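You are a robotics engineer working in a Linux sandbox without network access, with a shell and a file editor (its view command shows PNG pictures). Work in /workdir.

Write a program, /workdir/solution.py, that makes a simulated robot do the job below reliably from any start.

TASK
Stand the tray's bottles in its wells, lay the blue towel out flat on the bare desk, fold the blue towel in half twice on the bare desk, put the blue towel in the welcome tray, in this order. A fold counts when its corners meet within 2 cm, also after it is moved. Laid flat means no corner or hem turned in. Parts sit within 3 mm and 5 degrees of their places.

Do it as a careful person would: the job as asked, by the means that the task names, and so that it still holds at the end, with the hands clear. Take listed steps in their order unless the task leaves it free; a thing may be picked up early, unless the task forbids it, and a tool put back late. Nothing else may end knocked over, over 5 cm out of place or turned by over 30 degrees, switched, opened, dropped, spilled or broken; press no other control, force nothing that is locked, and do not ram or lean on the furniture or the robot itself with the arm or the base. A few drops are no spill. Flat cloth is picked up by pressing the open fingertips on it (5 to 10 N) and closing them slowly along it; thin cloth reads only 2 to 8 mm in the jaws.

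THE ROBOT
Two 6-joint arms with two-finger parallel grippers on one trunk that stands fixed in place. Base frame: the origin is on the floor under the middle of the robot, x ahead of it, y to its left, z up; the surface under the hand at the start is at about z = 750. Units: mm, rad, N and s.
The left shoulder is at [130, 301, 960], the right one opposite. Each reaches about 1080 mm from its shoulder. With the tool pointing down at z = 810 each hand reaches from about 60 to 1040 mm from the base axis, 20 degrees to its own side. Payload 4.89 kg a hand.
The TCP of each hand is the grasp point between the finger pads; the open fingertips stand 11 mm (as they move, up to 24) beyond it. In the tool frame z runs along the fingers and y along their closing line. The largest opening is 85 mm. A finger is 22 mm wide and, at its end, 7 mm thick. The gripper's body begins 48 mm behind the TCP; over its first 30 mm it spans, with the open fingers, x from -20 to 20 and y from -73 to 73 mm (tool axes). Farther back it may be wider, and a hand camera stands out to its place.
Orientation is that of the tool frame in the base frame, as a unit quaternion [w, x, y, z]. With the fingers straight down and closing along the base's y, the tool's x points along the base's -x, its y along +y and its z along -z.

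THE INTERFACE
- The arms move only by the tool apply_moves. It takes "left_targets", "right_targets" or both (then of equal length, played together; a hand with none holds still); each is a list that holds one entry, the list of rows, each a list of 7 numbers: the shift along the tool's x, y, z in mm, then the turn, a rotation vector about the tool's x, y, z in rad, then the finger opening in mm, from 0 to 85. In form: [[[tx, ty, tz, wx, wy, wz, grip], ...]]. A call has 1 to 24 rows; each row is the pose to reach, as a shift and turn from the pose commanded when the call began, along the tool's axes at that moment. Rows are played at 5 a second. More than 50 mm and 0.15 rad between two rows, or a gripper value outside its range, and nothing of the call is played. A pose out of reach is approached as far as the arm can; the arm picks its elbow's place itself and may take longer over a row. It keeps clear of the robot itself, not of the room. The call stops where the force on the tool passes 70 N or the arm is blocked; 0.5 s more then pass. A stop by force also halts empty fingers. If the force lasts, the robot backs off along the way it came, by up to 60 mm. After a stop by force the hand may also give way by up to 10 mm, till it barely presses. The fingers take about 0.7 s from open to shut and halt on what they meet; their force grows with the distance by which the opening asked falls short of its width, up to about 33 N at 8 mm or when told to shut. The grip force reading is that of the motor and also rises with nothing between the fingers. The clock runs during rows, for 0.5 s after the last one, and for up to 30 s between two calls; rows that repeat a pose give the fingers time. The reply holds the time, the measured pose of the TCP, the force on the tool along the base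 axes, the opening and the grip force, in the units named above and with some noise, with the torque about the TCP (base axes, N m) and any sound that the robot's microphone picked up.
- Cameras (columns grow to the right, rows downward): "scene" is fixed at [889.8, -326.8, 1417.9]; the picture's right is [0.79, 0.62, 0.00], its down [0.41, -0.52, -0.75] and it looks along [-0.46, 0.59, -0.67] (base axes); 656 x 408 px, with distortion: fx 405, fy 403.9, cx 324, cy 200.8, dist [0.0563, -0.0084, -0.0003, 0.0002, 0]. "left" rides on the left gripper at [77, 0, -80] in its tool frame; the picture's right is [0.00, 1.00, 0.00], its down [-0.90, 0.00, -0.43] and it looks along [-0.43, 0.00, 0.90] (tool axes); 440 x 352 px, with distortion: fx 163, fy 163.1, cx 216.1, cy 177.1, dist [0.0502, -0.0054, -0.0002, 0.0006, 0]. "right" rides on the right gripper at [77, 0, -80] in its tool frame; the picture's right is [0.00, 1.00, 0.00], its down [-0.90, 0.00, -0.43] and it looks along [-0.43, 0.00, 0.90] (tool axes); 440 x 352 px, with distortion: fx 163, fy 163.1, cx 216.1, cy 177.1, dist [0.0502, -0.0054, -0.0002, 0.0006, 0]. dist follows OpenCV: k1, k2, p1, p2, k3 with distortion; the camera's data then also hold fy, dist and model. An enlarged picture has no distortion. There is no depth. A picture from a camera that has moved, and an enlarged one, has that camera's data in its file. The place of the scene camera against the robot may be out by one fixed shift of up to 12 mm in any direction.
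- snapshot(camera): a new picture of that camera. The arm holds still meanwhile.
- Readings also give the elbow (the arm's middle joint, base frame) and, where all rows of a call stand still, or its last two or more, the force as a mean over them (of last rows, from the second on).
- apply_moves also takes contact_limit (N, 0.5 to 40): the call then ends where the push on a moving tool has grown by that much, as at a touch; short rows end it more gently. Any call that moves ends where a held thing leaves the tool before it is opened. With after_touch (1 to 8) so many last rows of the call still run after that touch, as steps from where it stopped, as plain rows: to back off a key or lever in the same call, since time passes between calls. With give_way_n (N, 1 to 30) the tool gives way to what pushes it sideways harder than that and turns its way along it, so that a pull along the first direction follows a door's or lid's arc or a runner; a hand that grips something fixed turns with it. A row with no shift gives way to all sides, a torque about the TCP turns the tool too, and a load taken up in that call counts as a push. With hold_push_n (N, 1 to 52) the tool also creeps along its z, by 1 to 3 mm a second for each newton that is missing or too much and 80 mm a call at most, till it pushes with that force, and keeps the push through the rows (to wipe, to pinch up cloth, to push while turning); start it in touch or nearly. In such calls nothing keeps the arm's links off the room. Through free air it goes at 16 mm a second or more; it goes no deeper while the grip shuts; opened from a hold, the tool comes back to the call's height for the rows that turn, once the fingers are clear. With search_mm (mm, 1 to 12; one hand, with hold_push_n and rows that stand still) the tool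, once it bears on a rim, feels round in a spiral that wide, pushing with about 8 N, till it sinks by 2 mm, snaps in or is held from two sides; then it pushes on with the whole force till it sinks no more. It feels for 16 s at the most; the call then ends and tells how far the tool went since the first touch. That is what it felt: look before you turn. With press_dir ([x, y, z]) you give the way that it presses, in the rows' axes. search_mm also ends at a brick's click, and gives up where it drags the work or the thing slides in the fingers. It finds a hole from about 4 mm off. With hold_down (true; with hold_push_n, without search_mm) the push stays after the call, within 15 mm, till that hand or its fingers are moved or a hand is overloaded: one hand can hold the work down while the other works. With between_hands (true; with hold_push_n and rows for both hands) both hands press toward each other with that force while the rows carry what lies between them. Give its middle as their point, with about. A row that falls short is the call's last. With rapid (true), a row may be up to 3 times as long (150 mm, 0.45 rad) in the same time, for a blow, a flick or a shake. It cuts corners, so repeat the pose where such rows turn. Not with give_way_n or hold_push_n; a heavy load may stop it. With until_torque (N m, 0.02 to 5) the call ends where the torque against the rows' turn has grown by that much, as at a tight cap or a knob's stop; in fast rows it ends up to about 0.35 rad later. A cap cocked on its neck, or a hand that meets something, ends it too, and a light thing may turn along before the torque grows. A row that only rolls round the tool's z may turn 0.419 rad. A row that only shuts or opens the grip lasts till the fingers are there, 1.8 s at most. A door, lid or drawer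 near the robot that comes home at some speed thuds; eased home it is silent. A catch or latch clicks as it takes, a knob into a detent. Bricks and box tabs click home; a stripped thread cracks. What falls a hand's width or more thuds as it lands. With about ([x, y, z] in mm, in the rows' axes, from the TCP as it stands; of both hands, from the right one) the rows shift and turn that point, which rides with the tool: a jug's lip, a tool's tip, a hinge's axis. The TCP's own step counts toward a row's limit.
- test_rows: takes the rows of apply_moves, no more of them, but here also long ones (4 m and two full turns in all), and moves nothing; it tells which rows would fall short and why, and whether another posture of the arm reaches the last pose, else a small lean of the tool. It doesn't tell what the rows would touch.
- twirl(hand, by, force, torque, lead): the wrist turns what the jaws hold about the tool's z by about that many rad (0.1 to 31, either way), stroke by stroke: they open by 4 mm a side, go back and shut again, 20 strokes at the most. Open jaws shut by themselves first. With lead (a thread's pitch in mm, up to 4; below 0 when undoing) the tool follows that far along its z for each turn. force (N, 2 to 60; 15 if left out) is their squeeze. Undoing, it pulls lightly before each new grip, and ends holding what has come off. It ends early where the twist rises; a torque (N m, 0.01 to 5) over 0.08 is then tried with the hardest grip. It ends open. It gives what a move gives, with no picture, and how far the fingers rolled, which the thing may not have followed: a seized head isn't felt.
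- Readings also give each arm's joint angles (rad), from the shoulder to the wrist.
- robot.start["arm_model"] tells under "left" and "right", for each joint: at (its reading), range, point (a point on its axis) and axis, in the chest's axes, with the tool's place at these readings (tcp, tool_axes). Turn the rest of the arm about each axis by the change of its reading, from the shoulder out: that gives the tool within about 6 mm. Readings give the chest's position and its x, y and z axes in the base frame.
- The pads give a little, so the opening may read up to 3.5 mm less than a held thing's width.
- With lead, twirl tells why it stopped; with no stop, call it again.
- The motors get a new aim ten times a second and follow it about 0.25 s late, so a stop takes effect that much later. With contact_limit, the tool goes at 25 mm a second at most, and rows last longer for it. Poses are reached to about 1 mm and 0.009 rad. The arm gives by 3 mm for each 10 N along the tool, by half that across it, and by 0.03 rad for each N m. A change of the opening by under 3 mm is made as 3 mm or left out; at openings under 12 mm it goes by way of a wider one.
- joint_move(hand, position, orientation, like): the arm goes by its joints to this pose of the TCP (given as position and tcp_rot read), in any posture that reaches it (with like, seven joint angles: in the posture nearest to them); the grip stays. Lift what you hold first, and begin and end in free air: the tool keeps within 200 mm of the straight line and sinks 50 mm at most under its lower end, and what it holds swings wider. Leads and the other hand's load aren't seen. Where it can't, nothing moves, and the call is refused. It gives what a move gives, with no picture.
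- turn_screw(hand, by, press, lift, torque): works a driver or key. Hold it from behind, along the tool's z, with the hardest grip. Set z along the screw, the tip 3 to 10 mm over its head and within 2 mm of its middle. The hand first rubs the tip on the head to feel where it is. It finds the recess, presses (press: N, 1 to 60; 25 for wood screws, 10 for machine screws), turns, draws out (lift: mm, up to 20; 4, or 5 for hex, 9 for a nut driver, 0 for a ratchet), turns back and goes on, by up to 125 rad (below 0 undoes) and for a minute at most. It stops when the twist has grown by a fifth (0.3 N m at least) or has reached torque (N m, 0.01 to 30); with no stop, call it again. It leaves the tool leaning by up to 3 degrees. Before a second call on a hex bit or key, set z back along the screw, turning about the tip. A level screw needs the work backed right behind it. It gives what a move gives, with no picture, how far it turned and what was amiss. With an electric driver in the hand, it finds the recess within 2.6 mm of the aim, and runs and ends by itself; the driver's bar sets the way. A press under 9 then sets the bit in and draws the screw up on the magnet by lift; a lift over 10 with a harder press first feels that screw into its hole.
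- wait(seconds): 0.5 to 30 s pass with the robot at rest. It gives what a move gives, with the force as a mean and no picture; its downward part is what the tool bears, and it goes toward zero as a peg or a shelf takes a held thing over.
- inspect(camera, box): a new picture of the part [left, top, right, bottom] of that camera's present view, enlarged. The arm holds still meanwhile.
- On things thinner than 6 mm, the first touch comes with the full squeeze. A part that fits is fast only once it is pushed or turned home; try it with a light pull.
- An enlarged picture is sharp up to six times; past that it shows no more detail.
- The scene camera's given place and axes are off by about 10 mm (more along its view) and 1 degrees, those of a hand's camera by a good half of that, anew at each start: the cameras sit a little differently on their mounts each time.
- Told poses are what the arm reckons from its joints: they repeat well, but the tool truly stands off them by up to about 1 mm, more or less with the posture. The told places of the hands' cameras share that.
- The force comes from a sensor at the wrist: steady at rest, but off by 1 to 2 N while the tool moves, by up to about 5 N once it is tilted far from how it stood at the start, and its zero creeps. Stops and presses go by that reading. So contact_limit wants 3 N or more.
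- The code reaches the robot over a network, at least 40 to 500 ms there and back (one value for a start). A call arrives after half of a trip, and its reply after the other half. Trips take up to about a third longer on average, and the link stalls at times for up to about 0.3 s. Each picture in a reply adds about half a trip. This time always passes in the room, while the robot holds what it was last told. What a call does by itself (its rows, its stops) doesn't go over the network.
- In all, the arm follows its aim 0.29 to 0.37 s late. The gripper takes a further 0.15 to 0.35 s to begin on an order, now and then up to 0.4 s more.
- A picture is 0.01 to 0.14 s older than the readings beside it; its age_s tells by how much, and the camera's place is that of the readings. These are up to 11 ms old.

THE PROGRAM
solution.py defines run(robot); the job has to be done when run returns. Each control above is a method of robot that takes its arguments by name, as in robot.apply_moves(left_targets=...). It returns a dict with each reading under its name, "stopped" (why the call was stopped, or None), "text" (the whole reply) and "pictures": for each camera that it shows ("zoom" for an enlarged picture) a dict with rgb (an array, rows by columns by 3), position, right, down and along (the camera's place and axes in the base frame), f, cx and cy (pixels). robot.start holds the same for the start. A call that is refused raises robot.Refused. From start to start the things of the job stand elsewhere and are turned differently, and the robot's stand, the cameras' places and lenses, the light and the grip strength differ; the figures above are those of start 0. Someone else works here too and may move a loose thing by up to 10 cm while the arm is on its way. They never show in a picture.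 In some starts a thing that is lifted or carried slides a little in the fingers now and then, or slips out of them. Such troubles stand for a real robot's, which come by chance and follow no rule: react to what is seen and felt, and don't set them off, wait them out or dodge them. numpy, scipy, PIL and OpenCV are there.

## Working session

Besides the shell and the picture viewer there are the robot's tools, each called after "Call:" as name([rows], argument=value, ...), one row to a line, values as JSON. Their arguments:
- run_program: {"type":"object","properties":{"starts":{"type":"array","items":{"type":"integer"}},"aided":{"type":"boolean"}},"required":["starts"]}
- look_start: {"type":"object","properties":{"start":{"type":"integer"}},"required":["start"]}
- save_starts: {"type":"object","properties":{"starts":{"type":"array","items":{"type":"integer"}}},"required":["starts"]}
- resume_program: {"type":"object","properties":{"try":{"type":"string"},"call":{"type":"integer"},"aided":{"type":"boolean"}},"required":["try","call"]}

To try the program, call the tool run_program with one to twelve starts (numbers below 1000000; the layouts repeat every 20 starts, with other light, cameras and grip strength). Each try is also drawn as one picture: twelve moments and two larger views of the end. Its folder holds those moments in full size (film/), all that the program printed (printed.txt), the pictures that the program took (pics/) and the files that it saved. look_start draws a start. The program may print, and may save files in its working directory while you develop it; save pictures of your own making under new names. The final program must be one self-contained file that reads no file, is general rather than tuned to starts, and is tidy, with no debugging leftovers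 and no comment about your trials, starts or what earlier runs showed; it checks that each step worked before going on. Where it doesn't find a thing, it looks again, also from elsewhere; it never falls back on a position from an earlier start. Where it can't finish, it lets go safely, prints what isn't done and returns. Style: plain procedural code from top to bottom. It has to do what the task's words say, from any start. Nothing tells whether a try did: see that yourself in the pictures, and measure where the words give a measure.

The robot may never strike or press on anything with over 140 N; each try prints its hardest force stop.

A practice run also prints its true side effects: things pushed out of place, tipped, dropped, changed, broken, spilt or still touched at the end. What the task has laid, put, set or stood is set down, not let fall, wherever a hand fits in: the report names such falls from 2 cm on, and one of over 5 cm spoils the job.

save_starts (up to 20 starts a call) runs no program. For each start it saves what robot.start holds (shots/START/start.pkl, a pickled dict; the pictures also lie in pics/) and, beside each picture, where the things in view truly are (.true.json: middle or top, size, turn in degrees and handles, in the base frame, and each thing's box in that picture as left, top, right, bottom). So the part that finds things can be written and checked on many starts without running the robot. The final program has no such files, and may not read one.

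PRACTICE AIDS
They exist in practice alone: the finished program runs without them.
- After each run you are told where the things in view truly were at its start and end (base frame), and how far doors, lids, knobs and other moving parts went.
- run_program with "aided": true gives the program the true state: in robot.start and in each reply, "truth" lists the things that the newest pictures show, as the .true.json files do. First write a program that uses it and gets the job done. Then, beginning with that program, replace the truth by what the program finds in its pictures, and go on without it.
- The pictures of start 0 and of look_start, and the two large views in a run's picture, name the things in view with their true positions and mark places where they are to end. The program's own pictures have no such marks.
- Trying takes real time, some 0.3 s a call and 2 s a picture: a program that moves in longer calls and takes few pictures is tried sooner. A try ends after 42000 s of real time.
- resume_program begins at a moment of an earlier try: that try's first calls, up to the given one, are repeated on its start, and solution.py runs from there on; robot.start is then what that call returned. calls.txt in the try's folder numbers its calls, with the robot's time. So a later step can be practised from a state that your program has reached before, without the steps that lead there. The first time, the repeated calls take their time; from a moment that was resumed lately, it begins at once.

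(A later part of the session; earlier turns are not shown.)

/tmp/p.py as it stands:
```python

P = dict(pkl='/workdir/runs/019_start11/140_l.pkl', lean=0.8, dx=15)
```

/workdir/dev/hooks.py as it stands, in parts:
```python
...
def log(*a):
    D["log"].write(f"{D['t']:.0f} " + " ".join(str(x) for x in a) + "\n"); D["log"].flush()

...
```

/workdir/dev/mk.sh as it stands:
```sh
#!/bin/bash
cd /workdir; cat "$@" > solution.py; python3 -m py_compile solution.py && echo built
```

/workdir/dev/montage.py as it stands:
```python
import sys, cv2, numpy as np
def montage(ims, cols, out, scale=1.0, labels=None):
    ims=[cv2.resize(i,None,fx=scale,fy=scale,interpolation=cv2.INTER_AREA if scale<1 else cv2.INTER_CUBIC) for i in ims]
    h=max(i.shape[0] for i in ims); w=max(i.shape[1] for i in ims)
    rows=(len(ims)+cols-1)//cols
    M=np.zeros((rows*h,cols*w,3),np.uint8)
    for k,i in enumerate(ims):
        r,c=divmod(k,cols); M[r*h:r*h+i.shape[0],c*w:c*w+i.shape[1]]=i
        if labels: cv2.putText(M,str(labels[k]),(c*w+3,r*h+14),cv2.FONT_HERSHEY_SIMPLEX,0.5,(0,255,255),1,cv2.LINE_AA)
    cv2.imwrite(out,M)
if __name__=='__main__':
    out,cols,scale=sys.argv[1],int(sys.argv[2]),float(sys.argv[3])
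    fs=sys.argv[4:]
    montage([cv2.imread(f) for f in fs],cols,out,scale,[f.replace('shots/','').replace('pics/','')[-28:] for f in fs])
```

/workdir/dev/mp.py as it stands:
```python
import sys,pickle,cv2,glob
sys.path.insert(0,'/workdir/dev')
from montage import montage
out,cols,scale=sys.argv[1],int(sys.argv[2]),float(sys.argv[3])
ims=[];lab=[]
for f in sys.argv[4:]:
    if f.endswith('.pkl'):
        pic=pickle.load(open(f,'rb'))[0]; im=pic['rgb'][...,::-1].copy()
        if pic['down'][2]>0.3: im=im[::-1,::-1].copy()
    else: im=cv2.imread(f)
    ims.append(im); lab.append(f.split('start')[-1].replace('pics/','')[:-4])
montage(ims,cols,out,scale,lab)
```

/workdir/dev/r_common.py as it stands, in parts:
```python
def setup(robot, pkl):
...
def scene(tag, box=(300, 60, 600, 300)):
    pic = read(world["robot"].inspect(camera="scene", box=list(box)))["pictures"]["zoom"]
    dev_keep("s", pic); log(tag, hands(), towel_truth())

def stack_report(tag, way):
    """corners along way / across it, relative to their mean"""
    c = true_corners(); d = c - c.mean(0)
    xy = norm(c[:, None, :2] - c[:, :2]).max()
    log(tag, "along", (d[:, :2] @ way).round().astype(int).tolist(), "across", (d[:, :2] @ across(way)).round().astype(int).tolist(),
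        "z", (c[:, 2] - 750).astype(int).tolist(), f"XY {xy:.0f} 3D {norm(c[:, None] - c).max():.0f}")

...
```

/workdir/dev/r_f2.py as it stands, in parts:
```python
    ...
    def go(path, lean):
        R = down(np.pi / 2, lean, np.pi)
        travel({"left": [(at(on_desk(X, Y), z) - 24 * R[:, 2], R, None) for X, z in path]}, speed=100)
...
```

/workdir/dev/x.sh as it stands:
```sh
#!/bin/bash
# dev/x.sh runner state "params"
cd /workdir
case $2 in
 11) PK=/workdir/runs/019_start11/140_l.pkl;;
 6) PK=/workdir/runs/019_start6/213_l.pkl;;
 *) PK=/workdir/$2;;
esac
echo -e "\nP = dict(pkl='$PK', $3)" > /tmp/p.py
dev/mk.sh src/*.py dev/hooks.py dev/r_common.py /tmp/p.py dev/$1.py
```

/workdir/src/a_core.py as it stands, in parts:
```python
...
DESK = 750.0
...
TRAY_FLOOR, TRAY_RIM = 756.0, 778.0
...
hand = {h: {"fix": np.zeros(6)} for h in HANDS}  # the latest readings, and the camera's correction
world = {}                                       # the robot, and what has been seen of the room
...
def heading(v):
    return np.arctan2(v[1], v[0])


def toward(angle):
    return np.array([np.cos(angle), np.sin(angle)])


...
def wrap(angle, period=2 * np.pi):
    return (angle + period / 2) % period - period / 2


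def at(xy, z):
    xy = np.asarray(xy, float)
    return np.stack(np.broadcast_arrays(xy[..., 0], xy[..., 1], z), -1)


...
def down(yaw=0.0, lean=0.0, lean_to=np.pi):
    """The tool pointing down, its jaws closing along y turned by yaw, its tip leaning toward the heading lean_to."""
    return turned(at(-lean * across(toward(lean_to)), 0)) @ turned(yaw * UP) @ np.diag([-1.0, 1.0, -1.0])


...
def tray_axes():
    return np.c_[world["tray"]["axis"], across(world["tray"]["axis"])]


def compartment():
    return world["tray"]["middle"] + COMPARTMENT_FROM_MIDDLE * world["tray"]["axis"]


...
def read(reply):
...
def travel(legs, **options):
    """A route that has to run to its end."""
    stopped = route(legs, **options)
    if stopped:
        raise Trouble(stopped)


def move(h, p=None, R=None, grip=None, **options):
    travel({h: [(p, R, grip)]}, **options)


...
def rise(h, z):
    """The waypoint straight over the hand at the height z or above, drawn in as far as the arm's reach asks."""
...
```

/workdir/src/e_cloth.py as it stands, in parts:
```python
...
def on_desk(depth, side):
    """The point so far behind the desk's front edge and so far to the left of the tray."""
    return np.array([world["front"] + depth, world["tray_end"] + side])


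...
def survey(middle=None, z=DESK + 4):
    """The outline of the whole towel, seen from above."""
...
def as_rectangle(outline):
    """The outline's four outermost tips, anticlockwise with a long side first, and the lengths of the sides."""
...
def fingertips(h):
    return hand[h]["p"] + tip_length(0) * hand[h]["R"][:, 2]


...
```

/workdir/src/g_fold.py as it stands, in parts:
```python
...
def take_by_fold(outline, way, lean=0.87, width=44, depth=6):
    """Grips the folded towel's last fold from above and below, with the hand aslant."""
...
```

Call:
resume_program(try="019_start11", call=140, aided=true)

```text
start 11: the program crashed; ended at 352 s after 12 calls; force stops 0; side effects: wel towel is still touched; picture: runs/022_start11/film.png
truly, at the start (base frame, mm): welcome tray middle [497.0, -68.0, 764.0], turned -94.0 degrees; mouthwash bottle middle [484.0, 38.0, 798.0], turned -94.0 degrees; mouthwash bottle middle [524.0, -37.0, 798.0], turned -94.0 degrees; mouthwash bottle middle [479.0, -106.0, 798.0], turned -94.0 degrees; blue towel middle [510.0, 312.0, 770.0], its own corners [[518.0, 358.0, 753.0], [584.0, 251.0, 754.0], [512.0, 190.0, 762.0], [403.0, 392.0, 753.0]], 31% lying open; bare desk top [565.0, 144.0, 750.0], turned -90.0 degrees; welcome tray top [499.0, -35.0, 756.0], turned -94.0 degrees; white box middle [762.0, -100.0, 825.0], turned -93.0 degrees; thick USB cable middle [870.0, 116.0, 759.0]
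truly, at the end (base frame, mm): welcome tray middle [497.0, -68.0, 764.0], turned -94.0 degrees; mouthwash bottle middle [424.0, -196.0, 798.0], turned -102.0 degrees; mouthwash bottle middle [488.0, -201.0, 798.0], turned -86.0 degrees; mouthwash bottle middle [551.0, -205.0, 798.0], turned -99.0 degrees; blue towel middle [279.0, 343.0, 743.0], its own corners [[273.0, 408.0, 649.0], [293.0, 406.0, 650.0], [323.0, 417.0, 660.0], [267.0, 414.0, 656.0]], 8% lying open; bare desk top [565.0, 144.0, 750.0], turned -90.0 degrees; welcome tray top [499.0, -35.0, 756.0], turned -94.0 degrees
Traceback (most recent call last):
  File "solution.py", line 1253, in run
    go([(-60, DESK + 225), (-60, z + 10)], 0)
    ~~^^^^^^^^^^^^^^^^^^^^^^^^^^^^^^^^^^^^^^^
  File "solution.py", line 1251, in go
    travel({"left": [(at(on_desk(X, Y), z) - 24 * R[:, 2], R, None) for X, z in path]}, speed=100)
    ~~~~~~^^^^^^^^^^^^^^^^^^^^^^^^^^^^^^^^^^^^^^^^^^^^^^^^^^^^^^^^^^^^^^^^^^^^^^^^^^^^^^^^^^^^^^^^
  File "solution.py", line 192, in travel
    raise Trouble(stopped)
<run_path>.Trouble: a hand fell short
```

```bash
cd /workdir; grep -h "along\|pkl\|pinch" runs/02[12]*/log.txt | cut -c1-200
```

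```text
341 pinch l[141,223,785]o=8.4 r[119,-580,1041]o=85.2
348 hang along [-13, 6, 33, -26] across [-6, -6, 8, 4] z [51, 53, 64, 60] XY 59 3D 59
340 pinch l[157,222,785]o=8.8 r[119,-580,1041]o=85.2
347 hang along [-16, 4, 32, -22] across [-4, -6, 4, 4] z [55, 56, 66, 63] XY 54 3D 54
```

```bash
cd /workdir; python3 - <<'E'
s=open('dev/r_f2.py').read()
s=s.replace("go([(-60, DESK + 225), (-60, z + 10)], 0)","go([(-45, DESK + 225), (-45, z + 10)], lean)\n    scene('edge'); stack_report('edge', toward(0))")
open('dev/r_f2.py','w').write(s)
E
dev/x.sh r_f2 11 "lean=0.6"
```

```text
built
```

Call:
resume_program(try="019_start11", call=140, aided=true)

```text
start 11: the program ran to its end; ended at 364 s after 18 calls; force stops 0; side effects: none; picture: runs/023_start11/film.png
truly, at the start (base frame, mm): welcome tray middle [497.0, -68.0, 764.0], turned -94.0 degrees; mouthwash bottle middle [484.0, 38.0, 798.0], turned -94.0 degrees; mouthwash bottle middle [524.0, -37.0, 798.0], turned -94.0 degrees; mouthwash bottle middle [479.0, -106.0, 798.0], turned -94.0 degrees; blue towel middle [510.0, 312.0, 770.0], its own corners [[518.0, 358.0, 753.0], [584.0, 251.0, 754.0], [512.0, 190.0, 762.0], [403.0, 392.0, 753.0]], 31% lying open; bare desk top [565.0, 144.0, 750.0], turned -90.0 degrees; welcome tray top [499.0, -35.0, 756.0], turned -94.0 degrees; white box middle [762.0, -100.0, 825.0], turned -93.0 degrees; thick USB cable middle [870.0, 116.0, 759.0]
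truly, at the end (base frame, mm): welcome tray middle [497.0, -68.0, 764.0], turned -94.0 degrees; mouthwash bottle middle [424.0, -196.0, 798.0], turned -102.0 degrees; mouthwash bottle middle [488.0, -201.0, 798.0], turned -86.0 degrees; mouthwash bottle middle [551.0, -205.0, 798.0], turned -99.0 degrees; blue towel middle [516.0, 357.0, 763.0], its own corners [[423.0, 432.0, 764.0], [427.0, 421.0, 758.0], [434.0, 435.0, 753.0], [425.0, 437.0, 768.0]], 25% lying open; bare desk top [565.0, 144.0, 750.0], turned -90.0 degrees; welcome tray top [499.0, -35.0, 756.0], turned -94.0 degrees
```

```bash
cd /workdir; grep -h "along\|pkl\|pinch" runs/023*/log.txt | cut -c1-200; ls -la --time-style=full-iso runs/023*/ | awk '{print $7,$9}' | cut -c1-8,19-
```

```text
341 pinch l[141,222,785]o=9.2 r[119,-580,1041]o=85.2
348 hang along [-9, 6, 27, -23] across [2, -14, 6, 5] z [54, 51, 62, 59] XY 50 3D 50
352 edge along [-8, 0, 29, -21] across [8, -11, -7, 9] z [-132, -140, -139, -124] XY 52 3D 55
364 RESULT along [-4, 0, 7, -2] across [1, -10, 4, 6] z [14, 8, 3, 18] XY 16 3D 19
364 {'pkl': '/workdir/runs/019_start11/140_l.pkl', 'lean': 0.6} [200. 134. 202. 151.]
 
03:30:24 .
03:27:12 ..
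03:27:15 002_l.pkl
03:27:18 004_l.pkl
03:28:53 011_s.pkl
03:29:24 013_s.pkl
03:30:11 018_l.pkl
00:00:00 calls.txt
03:30:24 film
00:00:00 film.png
03:30:11 log.txt
03:30:11 pics
03:27:12 printed.txt
03:27:12 solution.py
```

```bash
cd /workdir; cat > dev/r_tr.py <<'E'

def run(robot):
    setup(robot, P["pkl"])
    outline = survey(on_desk(170, 250), DESK + 10)
    stack_report("before", toward(0))
    take_by_fold(outline, toward(0))
    way = world["tray"]["axis"] * P["dir"]
    lean = P.get("lean", 0.87)
    def go(path, **k):
        legs = []
        for xy, z, w, l in path:
            R = down(wrap(heading(w) - np.pi / 2 + P.get("flip", 0), 2 * np.pi) , l, heading(-w))
            legs.append((at(xy, z) - 24 * R[:, 2], R, None))
        travel({"left": legs}, speed=120, **k)
    tip = fingertips("left")[:2]
    R0 = hand["left"]["R"]
    P["flip"] = 0 if (R0[:2, 1] @ toward(0)) > 0 else np.pi
    w0 = toward(0)
    go([(tip - 30 * w0, DESK + 80, w0, 0.87), (tip - 110 * w0, DESK + 190, w0, lean), (tip - 130 * w0, DESK + 300, w0, lean)])
    end = compartment() + P.get("end", 92) * way
    start = end - (185 + P["slip"]) * way
    go([(start, DESK + 300, way, lean), (start, TRAY_FLOOR + 215 + P.get("up", 0), way, lean)], rest=3)
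    scene("hang", (250, 100, 550, 340)); stack_report("hang", way)
    last = P.get("last", lean)
    go([(start + P["slip"] * 1.2 * way, TRAY_FLOOR + 165 + P.get("up", 0), way, lean), (end - 70 * way, TRAY_FLOOR + 85, way, (lean + last) / 2), (end, TRAY_FLOOR + 22 + P.get("up", 0), way, last)])
    scene("laid", (250, 100, 550, 340)); stack_report("laid", way)
    move("left", grip=44, rest=3)
    move("left", hand["left"]["p"] - 60 * hand["left"]["R"][:, 2], speed=80)
    travel({"left": [rise("left", 950)]})
    outline = survey(compartment(), TRAY_FLOOR + 10)
    stack_report("RESULT", way)
    log(P, as_rectangle(outline)[1].round(), ((as_rectangle(outline)[0] - compartment()) @ tray_axes()).round().tolist())
E
dev/x.sh r_tr runs/023_start11/018_l.pkl "dir=1, slip=35, end=100"
```

```text
built
```

Call:
resume_program(try="023_start11", call=18, aided=true)

```text
start 11: the program crashed; ended at 57 s after 11 calls; force stops 0; side effects: wel towel is still touched; picture: runs/024_start11/film.png
truly, at the start (base frame, mm): welcome tray middle [497.0, -68.0, 764.0], turned -94.0 degrees; mouthwash bottle middle [484.0, 38.0, 798.0], turned -94.0 degrees; mouthwash bottle middle [524.0, -37.0, 798.0], turned -94.0 degrees; mouthwash bottle middle [479.0, -106.0, 798.0], turned -94.0 degrees; blue towel middle [510.0, 312.0, 770.0], its own corners [[518.0, 358.0, 753.0], [584.0, 251.0, 754.0], [512.0, 190.0, 762.0], [403.0, 392.0, 753.0]], 31% lying open; bare desk top [565.0, 144.0, 750.0], turned -90.0 degrees; welcome tray top [499.0, -35.0, 756.0], turned -94.0 degrees; white box middle [762.0, -100.0, 825.0], turned -93.0 degrees; thick USB cable middle [870.0, 116.0, 759.0]
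truly, at the end (base frame, mm): welcome tray middle [497.0, -68.0, 764.0], turned -94.0 degrees; mouthwash bottle middle [484.0, 38.0, 798.0], turned -94.0 degrees; mouthwash bottle middle [524.0, -37.0, 798.0], turned -94.0 degrees; mouthwash bottle middle [479.0, -106.0, 798.0], turned -94.0 degrees; blue towel middle [435.0, -49.0, 914.0], its own corners [[464.0, 4.0, 759.0], [463.0, -6.0, 1001.0], [475.0, -88.0, 1044.0], [392.0, -19.0, 753.0]], 14% lying open; bare desk top [565.0, 144.0, 750.0], turned -90.0 degrees; welcome tray top [499.0, -35.0, 756.0], turned -94.0 degrees; white box middle [762.0, -100.0, 825.0], turned -93.0 degrees
Traceback (most recent call last):
  File "solution.py", line 1246, in run
    go([(start, DESK + 300, way, lean), (start, TRAY_FLOOR + 215 + P.get("up", 0), way, lean)], rest=3)
    ~~^^^^^^^^^^^^^^^^^^^^^^^^^^^^^^^^^^^^^^^^^^^^^^^^^^^^^^^^^^^^^^^^^^^^^^^^^^^^^^^^^^^^^^^^^^^^^^^^^
  File "solution.py", line 1238, in go
    travel({"left": legs}, speed=120, **k)
    ~~~~~~^^^^^^^^^^^^^^^^^^^^^^^^^^^^^^^^
  File "solution.py", line 192, in travel
    raise Trouble(stopped)
<run_path>.Trouble: a hand fell short
```

```bash
cd /workdir; cut -c1-200 runs/024*/log.txt; python3 dev/mp.py view/a.png 3 0.7 runs/024*/*_s.pkl $(ls runs/024*/*_l.pkl | tail -1); head -3 runs/023_start11/calls.txt; tail -2 runs/023_start11/calls.txt
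```

```text
36 survey 31 open 0.31 top 820 [[178,257,753],[244,150,754],[172,89,762],[63,291,753]]
36 before along [14, 80, 8, -101] across [60, -47, -108, 94] z [3, 4, 12, 3] XY 230 3D 230
39 still [107.   6.]
48 fold gripped l[172,119,788]o=6.4 r[120,-581,1039]o=85.2 open 0.3 top 822 [[178,257,753],[244,154,753],[155,141,766],[63,291,753]]
1 2.4 s apply_moves
2 4.3 s apply_moves
3 4.4 s inspect
157 364.1 s apply_moves
158 364.2 s inspectTraceback (most recent call last):
  File "/workdir/dev/mp.py", line 8, in <module>
    pic=pickle.load(open(f,'rb'))[0]; im=pic['rgb'][...,::-1].copy()
                    ~~~~^^^^^^^^
FileNotFoundError: [Errno 2] No such file or directory: 'runs/024*/*_s.pkl'
```

View /workdir/view/a.png

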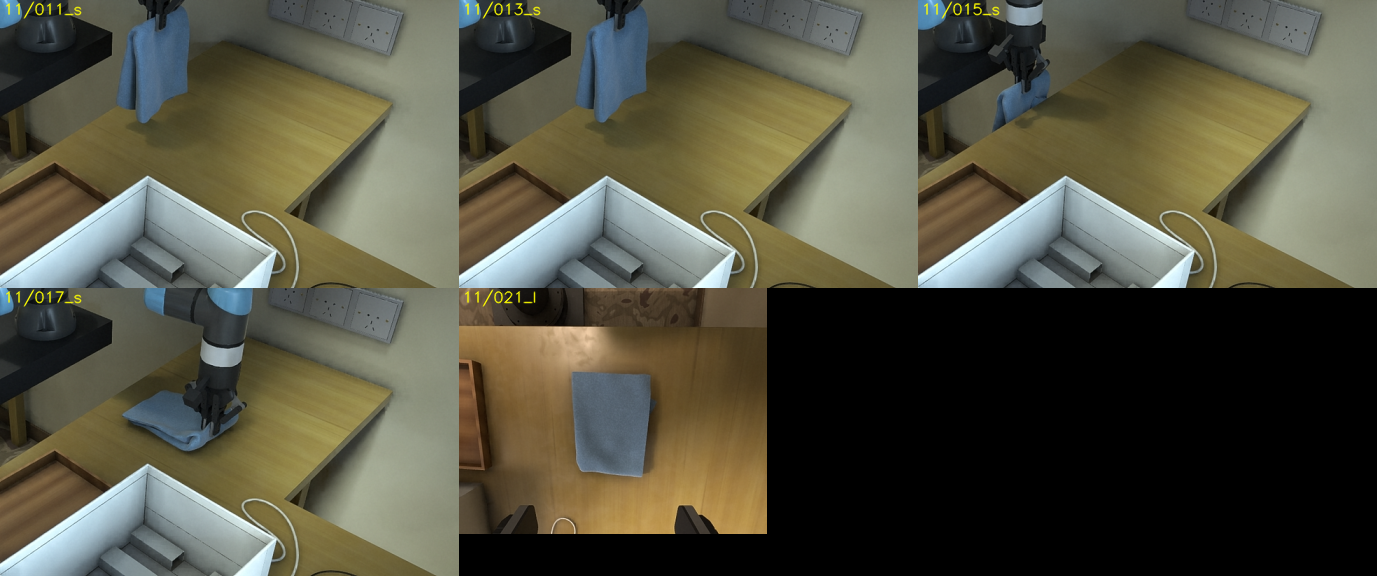

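```bash
cd /workdir; ls; ls src dev runs; wc -l src/*.py dev/*.py
```

```text
__pycache__
dev
pics
runs
shots
solution.py
src
start0
view
dev:
base.py
e1.py
e2.py
e3.py
e4.py
e5.py
e6.py
hem.py
hooks.py
kin.py
lay.py
lg.sh
lib.py
mk.sh
montage.py
mp.py
r_all.py
r_bottles.py
r_common.py
r_f2.py
r_grip.py
r_mid.py
r_seat.py
r_strip.py
r_tr.py
see1.py
src_018
surveys.py
sv.py
x.sh

runs:
002_start0
003_start0
004_start0
004_start2
004_start3
004_start4
005_start0
005_start13
005_start15
005_start3
005_start4
005_start8
006_start0
006_start13
006_start15
006_start3
006_start4
006_start8
007_start13
007_start4
008_start0
008_start1
008_start11
008_start13
008_start15
008_start18
008_start3
008_start4
008_start6
008_start8
009_start1
009_start10
009_start11
009_start17
009_start18
009_start2
009_start6
009_start7
010_start1
010_start17
010_start6
011_start17
012_start17
013_start17
014_start6
015_start1
015_start10
015_start11
015_start17
015_start18
015_start2
016_start8
017_start3
018_start0
018_start11
018_start17
018_start6
019_start0
019_start11
019_start17
019_start6
020_start11
021_start11
022_start11
023_start11
024_start11

src:
a_core.py
b_see.py
c_tray.py
d_bottles.py
e_cloth.py
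f_flat.py
g_fold.py
   216 src/a_core.py
   126 src/b_see.py
    99 src/c_tray.py
   197 src/d_bottles.py
   243 src/e_cloth.py
   175 src/f_flat.py
    77 src/g_fold.py
   186 dev/base.py
    30 dev/e1.py
    30 dev/e2.py
    69 dev/e3.py
    80 dev/e4.py
   235 dev/e5.py
    34 dev/e6.py
    72 dev/hem.py
    57 dev/hooks.py
    42 dev/kin.py
    13 dev/lay.py
    13 dev/lib.py
    14 dev/montage.py
    12 dev/mp.py
    29 dev/r_all.py
    19 dev/r_bottles.py
    32 dev/r_common.py
    35 dev/r_f2.py
    27 dev/r_grip.py
    28 dev/r_mid.py
    42 dev/r_seat.py
    23 dev/r_strip.py
    32 dev/r_tr.py
    88 dev/see1.py
     6 dev/surveys.py
    23 dev/sv.py
  2404 total
```

```bash
cd /workdir; cat src/a_core.py src/b_see.py
```

```text
"""Stands the bottles in the tray's wells, lays the towel flat, folds it twice and puts it in the tray.

Lengths are in mm and angles in rad, in the base frame. All seeing is done with the hand cameras.
"""
from itertools import combinations, product

import cv2
import numpy as np
from scipy.ndimage import gaussian_filter1d, map_coordinates, maximum_filter1d
from scipy.optimize import least_squares
from scipy.spatial.transform import Rotation

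# The robot
HANDS = ("left", "right")
SIDE = {"left": 1, "right": -1}
ARM_BASE = {"left": np.array([60.0, 420.0]), "right": np.array([60.0, -420.0])}
SHOULDER_Z, UPPER_ARM, FOREARM, ARM_RADIUS = 960.0, 425.0, 392.0, 56.0
CAMERA = np.array([77.0, 0.0, -80.0])
HAND_BALLS = np.array([[0, 0, -60, 26], [0, 42, -40, 22], [0, -42, -40, 22], [0, 0, -105, 42], [0, 0, -160, 44],
                       [0, 0, -230, 62], [*CAMERA, 28]], float)  # x, y, z in the tool frame, and radius

# The things
DESK = 750.0
DESK_DEPTH = 450.0
TRAY_FLOOR, TRAY_RIM = 756.0, 778.0
WELL_MOUTH = 776.5
TRAY_HALF = np.array([165.0, 105.0])
WELLS_FROM_MIDDLE, WELL_PITCH, WELL_RADIUS = 132.0, 63.0, 16.0
COMPARTMENT_FROM_MIDDLE, COMPARTMENT_HALF = 33.0, np.array([124.0, 97.0])
BOTTLE_HEIGHT, BOTTLE_WIDTH, CAP_DEPTH = 84.0, 30.0, 9.0
BOTTLE_GRIP = 43.0  # the height of the TCP over the foot of a held bottle
TOWEL_LONG, TOWEL_SHORT = 399.0, 295.0

UP = np.array([0.0, 0.0, 1.0])

hand = {h: {"fix": np.zeros(6)} for h in HANDS}  # the latest readings, and the camera's correction
world = {}                                       # the robot, and what has been seen of the room


class Trouble(Exception):
    """A step did not work."""


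# ---------------------------------------------------------------- geometry

def unit(v):
    return np.asarray(v, float) / np.linalg.norm(v)


def norm(v):
    return np.linalg.norm(v, axis=-1)


def heading(v):
    return np.arctan2(v[1], v[0])


def toward(angle):
    return np.array([np.cos(angle), np.sin(angle)])


def across(v):
    """v turned a quarter turn to the left."""
    return np.stack([-v[..., 1], v[..., 0]], -1)


def wrap(angle, period=2 * np.pi):
    return (angle + period / 2) % period - period / 2


def at(xy, z):
    xy = np.asarray(xy, float)
    return np.stack(np.broadcast_arrays(xy[..., 0], xy[..., 1], z), -1)


def turned(rotation_vector):
    return Rotation.from_rotvec(rotation_vector).as_matrix()


def down(yaw=0.0, lean=0.0, lean_to=np.pi):
    """The tool pointing down, its jaws closing along y turned by yaw, its tip leaning toward the heading lean_to."""
    return turned(at(-lean * across(toward(lean_to)), 0)) @ turned(yaw * UP) @ np.diag([-1.0, 1.0, -1.0])


def tip_length(opening):
    """How far the fingertips stand beyond the TCP."""
    return np.interp(opening, [0, 20, 45, 65, 85], [24, 24, 22, 18, 11])


def arm_points(h, p, R):
    """Points along the forearm and the wrist at this pose; None unless the arm gets there with its joints off their stops."""
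    base = at(ARM_BASE[h], SHOULDER_Z)
    wrist = p - 242 * R[:, 2] - base
    if norm(wrist[:2]) < 180:
        return None
    plane = toward(heading(wrist) + SIDE[h] * np.arcsin(133 / norm(wrist[:2])))
    link = unit(np.cross(R[:, 2], at(across(plane), 0)))
    joint = wrist - 100 * link
    end = at(plane * (joint[:2] @ plane), joint[2])
    if not 150 < norm(end) < 806 or abs(np.arctan2(link @ R[:, 1], -link @ R[:, 0])) > 2.85:
        return None
    pitch = np.arctan2(end[2], end[:2] @ plane) + np.arccos((UPPER_ARM ** 2 + end @ end - FOREARM ** 2) / (2 * UPPER_ARM * norm(end)))
    elbow = UPPER_ARM * at(np.cos(pitch) * plane, np.sin(pitch))
    return base + np.r_[np.linspace(elbow, end, 12), [(end + joint) / 2, joint]]


def reaches(h, p, R):
    return arm_points(h, p, R) is not None


def tray_axes():
    return np.c_[world["tray"]["axis"], across(world["tray"]["axis"])]


def compartment():
    return world["tray"]["middle"] + COMPARTMENT_FROM_MIDDLE * world["tray"]["axis"]


def hand_balls(p, R):
    return p + HAND_BALLS[:, :3] @ R.T


def fits(h, p, R, bottles=()):
    """Whether the arm gets to this pose, and keeps off the desk, the wall, the tray, the bottles and what is behind the tray."""
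    arm = arm_points(h, p, R)
    if arm is None:
        return False
    c, radius = np.r_[hand_balls(p, R), arm], np.r_[HAND_BALLS[:, 3], np.full(len(arm), ARM_RADIUS)] + 4
    tray = world["tray"]
    local = (c[:, :2] - tray["middle"]) @ tray_axes()
    gaps = [c[:, 2] - DESK, world["wall"] - c[:, 1],
            norm(np.maximum(np.c_[np.abs(local) - TRAY_HALF, c[:, 2] - TRAY_RIM], 0)),
            norm(np.maximum(np.c_[world["behind"][0] - c[:, 0], c[:, 1] - world["behind"][1], c[:, 2] - DESK - 160], 0))]
    for bottle in (*tray["wells"], *bottles):
        gaps.append(norm(np.maximum(np.c_[norm(c[:, :2] - bottle) - 14, c[:, 2] - TRAY_FLOOR - BOTTLE_HEIGHT], 0)))
    return bool(np.all(np.array(gaps) > radius))


# ---------------------------------------------------------------- moving

def read(reply):
    for h in HANDS:
        if h + "_position" in reply:
            w, x, y, z = reply[h + "_tcp_rot"]
            hand[h].update(p=np.array(reply[h + "_position"], float), R=Rotation.from_quat([x, y, z, w]).as_matrix(),
                           opening=reply[h + "_opening"])
    dev_read(reply)  # dev
    return reply


def play(paths, **options):
    """Plays (position, orientation, grip) rows for one hand or both; tells why they were stopped, or None."""
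    for first in range(0, len(next(iter(paths.values()))), 24):
        targets = {}
        for h, path in paths.items():
            p0, R0 = hand[h]["p"], hand[h]["R"]
            rows = [[*R0.T @ (p - p0), *Rotation.from_matrix(R0.T @ R).as_rotvec(), grip] for p, R, grip in path[first:first + 24]]
            targets[h + "_targets"] = [np.array(rows).tolist()]
            hand[h]["grip"] = rows[-1][6]
        try:
            stopped = read(world["robot"].apply_moves(**targets, **options))["stopped"]
        except world["robot"].Refused as refusal:
            raise Trouble(f"a move was refused: {refusal}")
        if stopped:
            return stopped
        if not options and any(norm(hand[h]["p"] - path[:first + 24][-1][0]) > 10 for h, path in paths.items()):
            return "a hand fell short"
    return None


def route(legs, speed=240.0, rest=0, **options):
    """Moves through (position, orientation, grip) waypoints, where None keeps what was before; tells why it stopped."""
    paths = {h: [(hand[h]["p"], hand[h]["R"], hand[h]["grip"])] for h in legs}
    for waypoints in zip(*legs.values()):
        steps = {}
        for h, (p, R, grip) in zip(legs, waypoints):
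            p0, R0, grip0 = paths[h][-1]
            steps[h] = (np.zeros(3) if p is None else p - p0,
                        np.zeros(3) if R is None else Rotation.from_matrix(R0.T @ R).as_rotvec(),
                        grip0 if grip is None else grip)
        count = int(np.ceil(max(max(5 * norm(shift) / speed, norm(turn) / 0.135, 1) for shift, turn, _ in steps.values())))
        for h, (shift, turn, grip) in steps.items():
            p0, R0, _ = paths[h][-1]
            paths[h] += [(p0 + shift * i / count, R0 @ turned(turn * i / count), grip) for i in range(1, count + 1)]
    return play({h: path[1:] + path[-1:] * rest for h, path in paths.items()}, **options)


def travel(legs, **options):
    """A route that has to run to its end."""
    stopped = route(legs, **options)
    if stopped:
        raise Trouble(stopped)


def move(h, p=None, R=None, grip=None, **options):
    travel({h: [(p, R, grip)]}, **options)


def touch_down(h, lowest, force=4):
    """Lowers the hand till it touches; False if it gets to the height lowest without a touch."""
    return route({h: [(at(hand[h]["p"], lowest), None, None)]}, speed=25, contact_limit=force) is not None


def rise(h, z):
    """The waypoint straight over the hand at the height z or above, drawn in as far as the arm's reach asks."""
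    p, R = at(hand[h]["p"], max(z, hand[h]["p"][2])), hand[h]["R"]
    for _ in range(12):
        if not reaches(h, p, R) and norm(p[:2] - ARM_BASE[h]) > 600:
            p = p - at(10 * unit(p[:2] - ARM_BASE[h]), 0)
    return p, None, None


def parking(h):
    """Waypoints that take an empty hand out of the other one's way."""
    p = [460, -480, 1040] if h == "right" else [470, 620, 1080]
    return [rise(h, 930), (np.array(p, float), down(), 85)]


# ---------------------------------------------------------------- seeing

def corrected(pic, fix):
    """The picture with its camera turned by fix[:3] / 200 and shifted by fix[3:], in the camera's own axes."""
    axes = np.c_[pic["right"], pic["down"], pic["along"]]
    right, downward, along = (axes @ turned(fix[:3] / 200)).T
    return dict(pic, position=pic["position"] + axes @ fix[3:], right=right, down=downward, along=along)


def picture(h, box):
    pic = corrected(read(world["robot"].inspect(camera=h, box=[float(b) for b in box]))["pictures"]["zoom"], hand[h]["fix"])
    dev_keep(h, pic)  # dev
    return pic


def look_at(h, target, distance, half_width, yaw=0.0, lean=0.26):
    """Takes a picture of the target from about that distance, clear of the fingers."""
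    R = down(yaw, lean, yaw + np.pi)
    p = target - R @ (CAMERA + distance * unit([-0.26, 0, 0.966]))
    for _ in range(30):
        if not reaches(h, p, R):
            p = p + at(10 * unit(ARM_BASE[h] + [450, 0] - p[:2]), 0)
    travel({h: [rise(h, min(p[2], 900)), (p, R, 85)]}, rest=1)
    return picture(h, [216 - half_width, 150 - 0.8 * half_width, 216 + half_width, 150 + 0.8 * half_width])


def project(pic, points):
    d = np.asarray(points, float) - pic["position"]
    depth = d @ pic["along"]
    return np.stack([pic["cx"] + pic["f"] * (d @ pic["right"]) / depth, pic["cy"] + pic["f"] * (d @ pic["down"]) / depth], -1)


def on_level(pic, pixels, z):
    """Where the rays of these pixels meet the level z, as x and y."""
    uv = (np.asarray(pixels, float) - [pic["cx"], pic["cy"]]) / pic["f"]
    ray = pic["along"] + uv[..., :1] * pic["right"] + uv[..., 1:] * pic["down"]
    return pic["position"][:2] + ray[..., :2] * (z - pic["position"][2]) / np.minimum(ray[..., 2:], -0.05)


def in_view(pic, points, margin=0):
    uv = project(pic, points)
    return np.all((uv >= margin) & (uv <= np.array(pic["rgb"].shape[1::-1]) - 1 - margin), axis=-1)


def sample(pic, image, points):
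    uv = project(pic, points)
    return map_coordinates(image, [uv[..., 1], uv[..., 0]], order=1, mode="nearest")


def channels(pic, blur=0.7):
    return cv2.split(cv2.GaussianBlur(pic["rgb"].astype(np.float32), (0, 0), blur))


def level_grid(pic, z, step):
    """A grid of points on the level z over all that the picture shows; its rows run along x."""
    h, w = pic["rgb"].shape[:2]
    seen = np.clip(on_level(pic, [[0, 0], [w, 0], [0, h], [w, h]], z), pic["position"][:2] - 560, pic["position"][:2] + 560)
    xs, ys = (np.arange(low, high, step) for low, high in zip(seen.min(0), seen.max(0)))
    return at(np.stack(np.meshgrid(xs, ys, indexing="ij"), -1), z)


def towel_mask(pic):
    r, g, b = channels(pic, 0.8)
    return ((b - r > 0.08 * (b + r + 10)) & (b > g) & (b > 25)).astype(np.uint8)


def well_middle(pic, image, middle):
    """Refines the middle of a well from the steps in brightness along rays."""
    rays = toward(np.linspace(0, 2 * np.pi, 48, endpoint=False)).T
    radii = WELL_RADIUS + np.arange(-3.5, 4, 0.2)
    for _ in range(3):
        values = sample(pic, image, at(middle + rays[:, None] * radii[:, None], WELL_MOUTH))
        edge = radii[gaussian_filter1d(values, 3, axis=1, order=1, mode="nearest").argmax(1)]
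        fit = least_squares(lambda v: edge - v[2] - rays @ v[:2], [0, 0, WELL_RADIUS], loss="soft_l1", f_scale=0.4)
        middle = middle + fit.x[:2]
    return middle


def empty_wells(pic):
    """The middles of all that looks like an empty well, the clearest first."""
    step = 1.5
    image = np.log(channels(pic, 0.4)[0] + 8)
    grid = level_grid(pic, WELL_MOUTH, step)
    top = cv2.GaussianBlur(sample(pic, image, grid), (0, 0), 0.8)
    steps = []
    for ray in toward(np.linspace(0, 2 * np.pi, 16, endpoint=False)).T:
        inside, outside = (np.roll(top, -np.round(ray * (WELL_RADIUS + d) / step).astype(int), (0, 1)) for d in (-3, 4.5))
        steps.append(outside - inside)
    score = np.sort(steps, axis=0)[1:6].mean(0) * cv2.erode(in_view(pic, grid).astype(np.uint8), np.ones((21, 21)))
    peaks = (score > 0.12) & (score == cv2.dilate(score, np.ones((21, 21))))
    return [well_middle(pic, image, p[:2]) for p in grid[peaks][np.argsort(-score[peaks])[:8]]]


def row_of_three(points):
    """The three of the points that stand as the wells do, from near to far, or None."""
    for trio in combinations(points, 3):
        a, b, c = max(([trio[i], trio[i - 1], trio[i - 2]] for i in range(3)), key=lambda t: norm(t[0] - t[2]))
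        if abs(norm(c - a) - 2 * WELL_PITCH) < 9 and norm(a + c - 2 * b) < 9:
            return np.array([a, b, c] if a[0] < c[0] else [c, b, a])
    return None


def bottle_masks(pic):
    """The pixels of the bottles' green glass, and those that are as black as their caps."""
    r, g, b = channels(pic)
    green = (g > 1.25 * r + 2) & (g > 1.03 * b)
    bright = np.median(r)
    black = ~green & (r - b < 0.1 * (r + b) + 2) & (b - r < 0.14 * (r + b) + 3) & (r < bright)
    return green, black


def caps(pic):
    """The pixels of the middles of the black patches that border on green glass."""
    green, black = bottle_masks(pic)
    black = cv2.morphologyEx(black.astype(np.uint8), cv2.MORPH_OPEN, np.ones((3, 3)))
    count, labels, stats, middles = cv2.connectedComponentsWithStats(black)
    found = []
    for i in range(1, count):
        pixels_per_mm = pic["f"] / norm(at(on_level(pic, middles[i], TRAY_RIM + 30), TRAY_RIM + 30) - pic["position"])
        if 150 < stats[i, cv2.CC_STAT_AREA] / pixels_per_mm ** 2 < 1400:
            size = 2 * int(4 * pixels_per_mm) + 3
            if np.sum(green & (cv2.dilate((labels == i).astype(np.uint8), np.ones((size, size))) > 0)) > 25 * pixels_per_mm ** 2:
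                found.append(middles[i])
    return found
```

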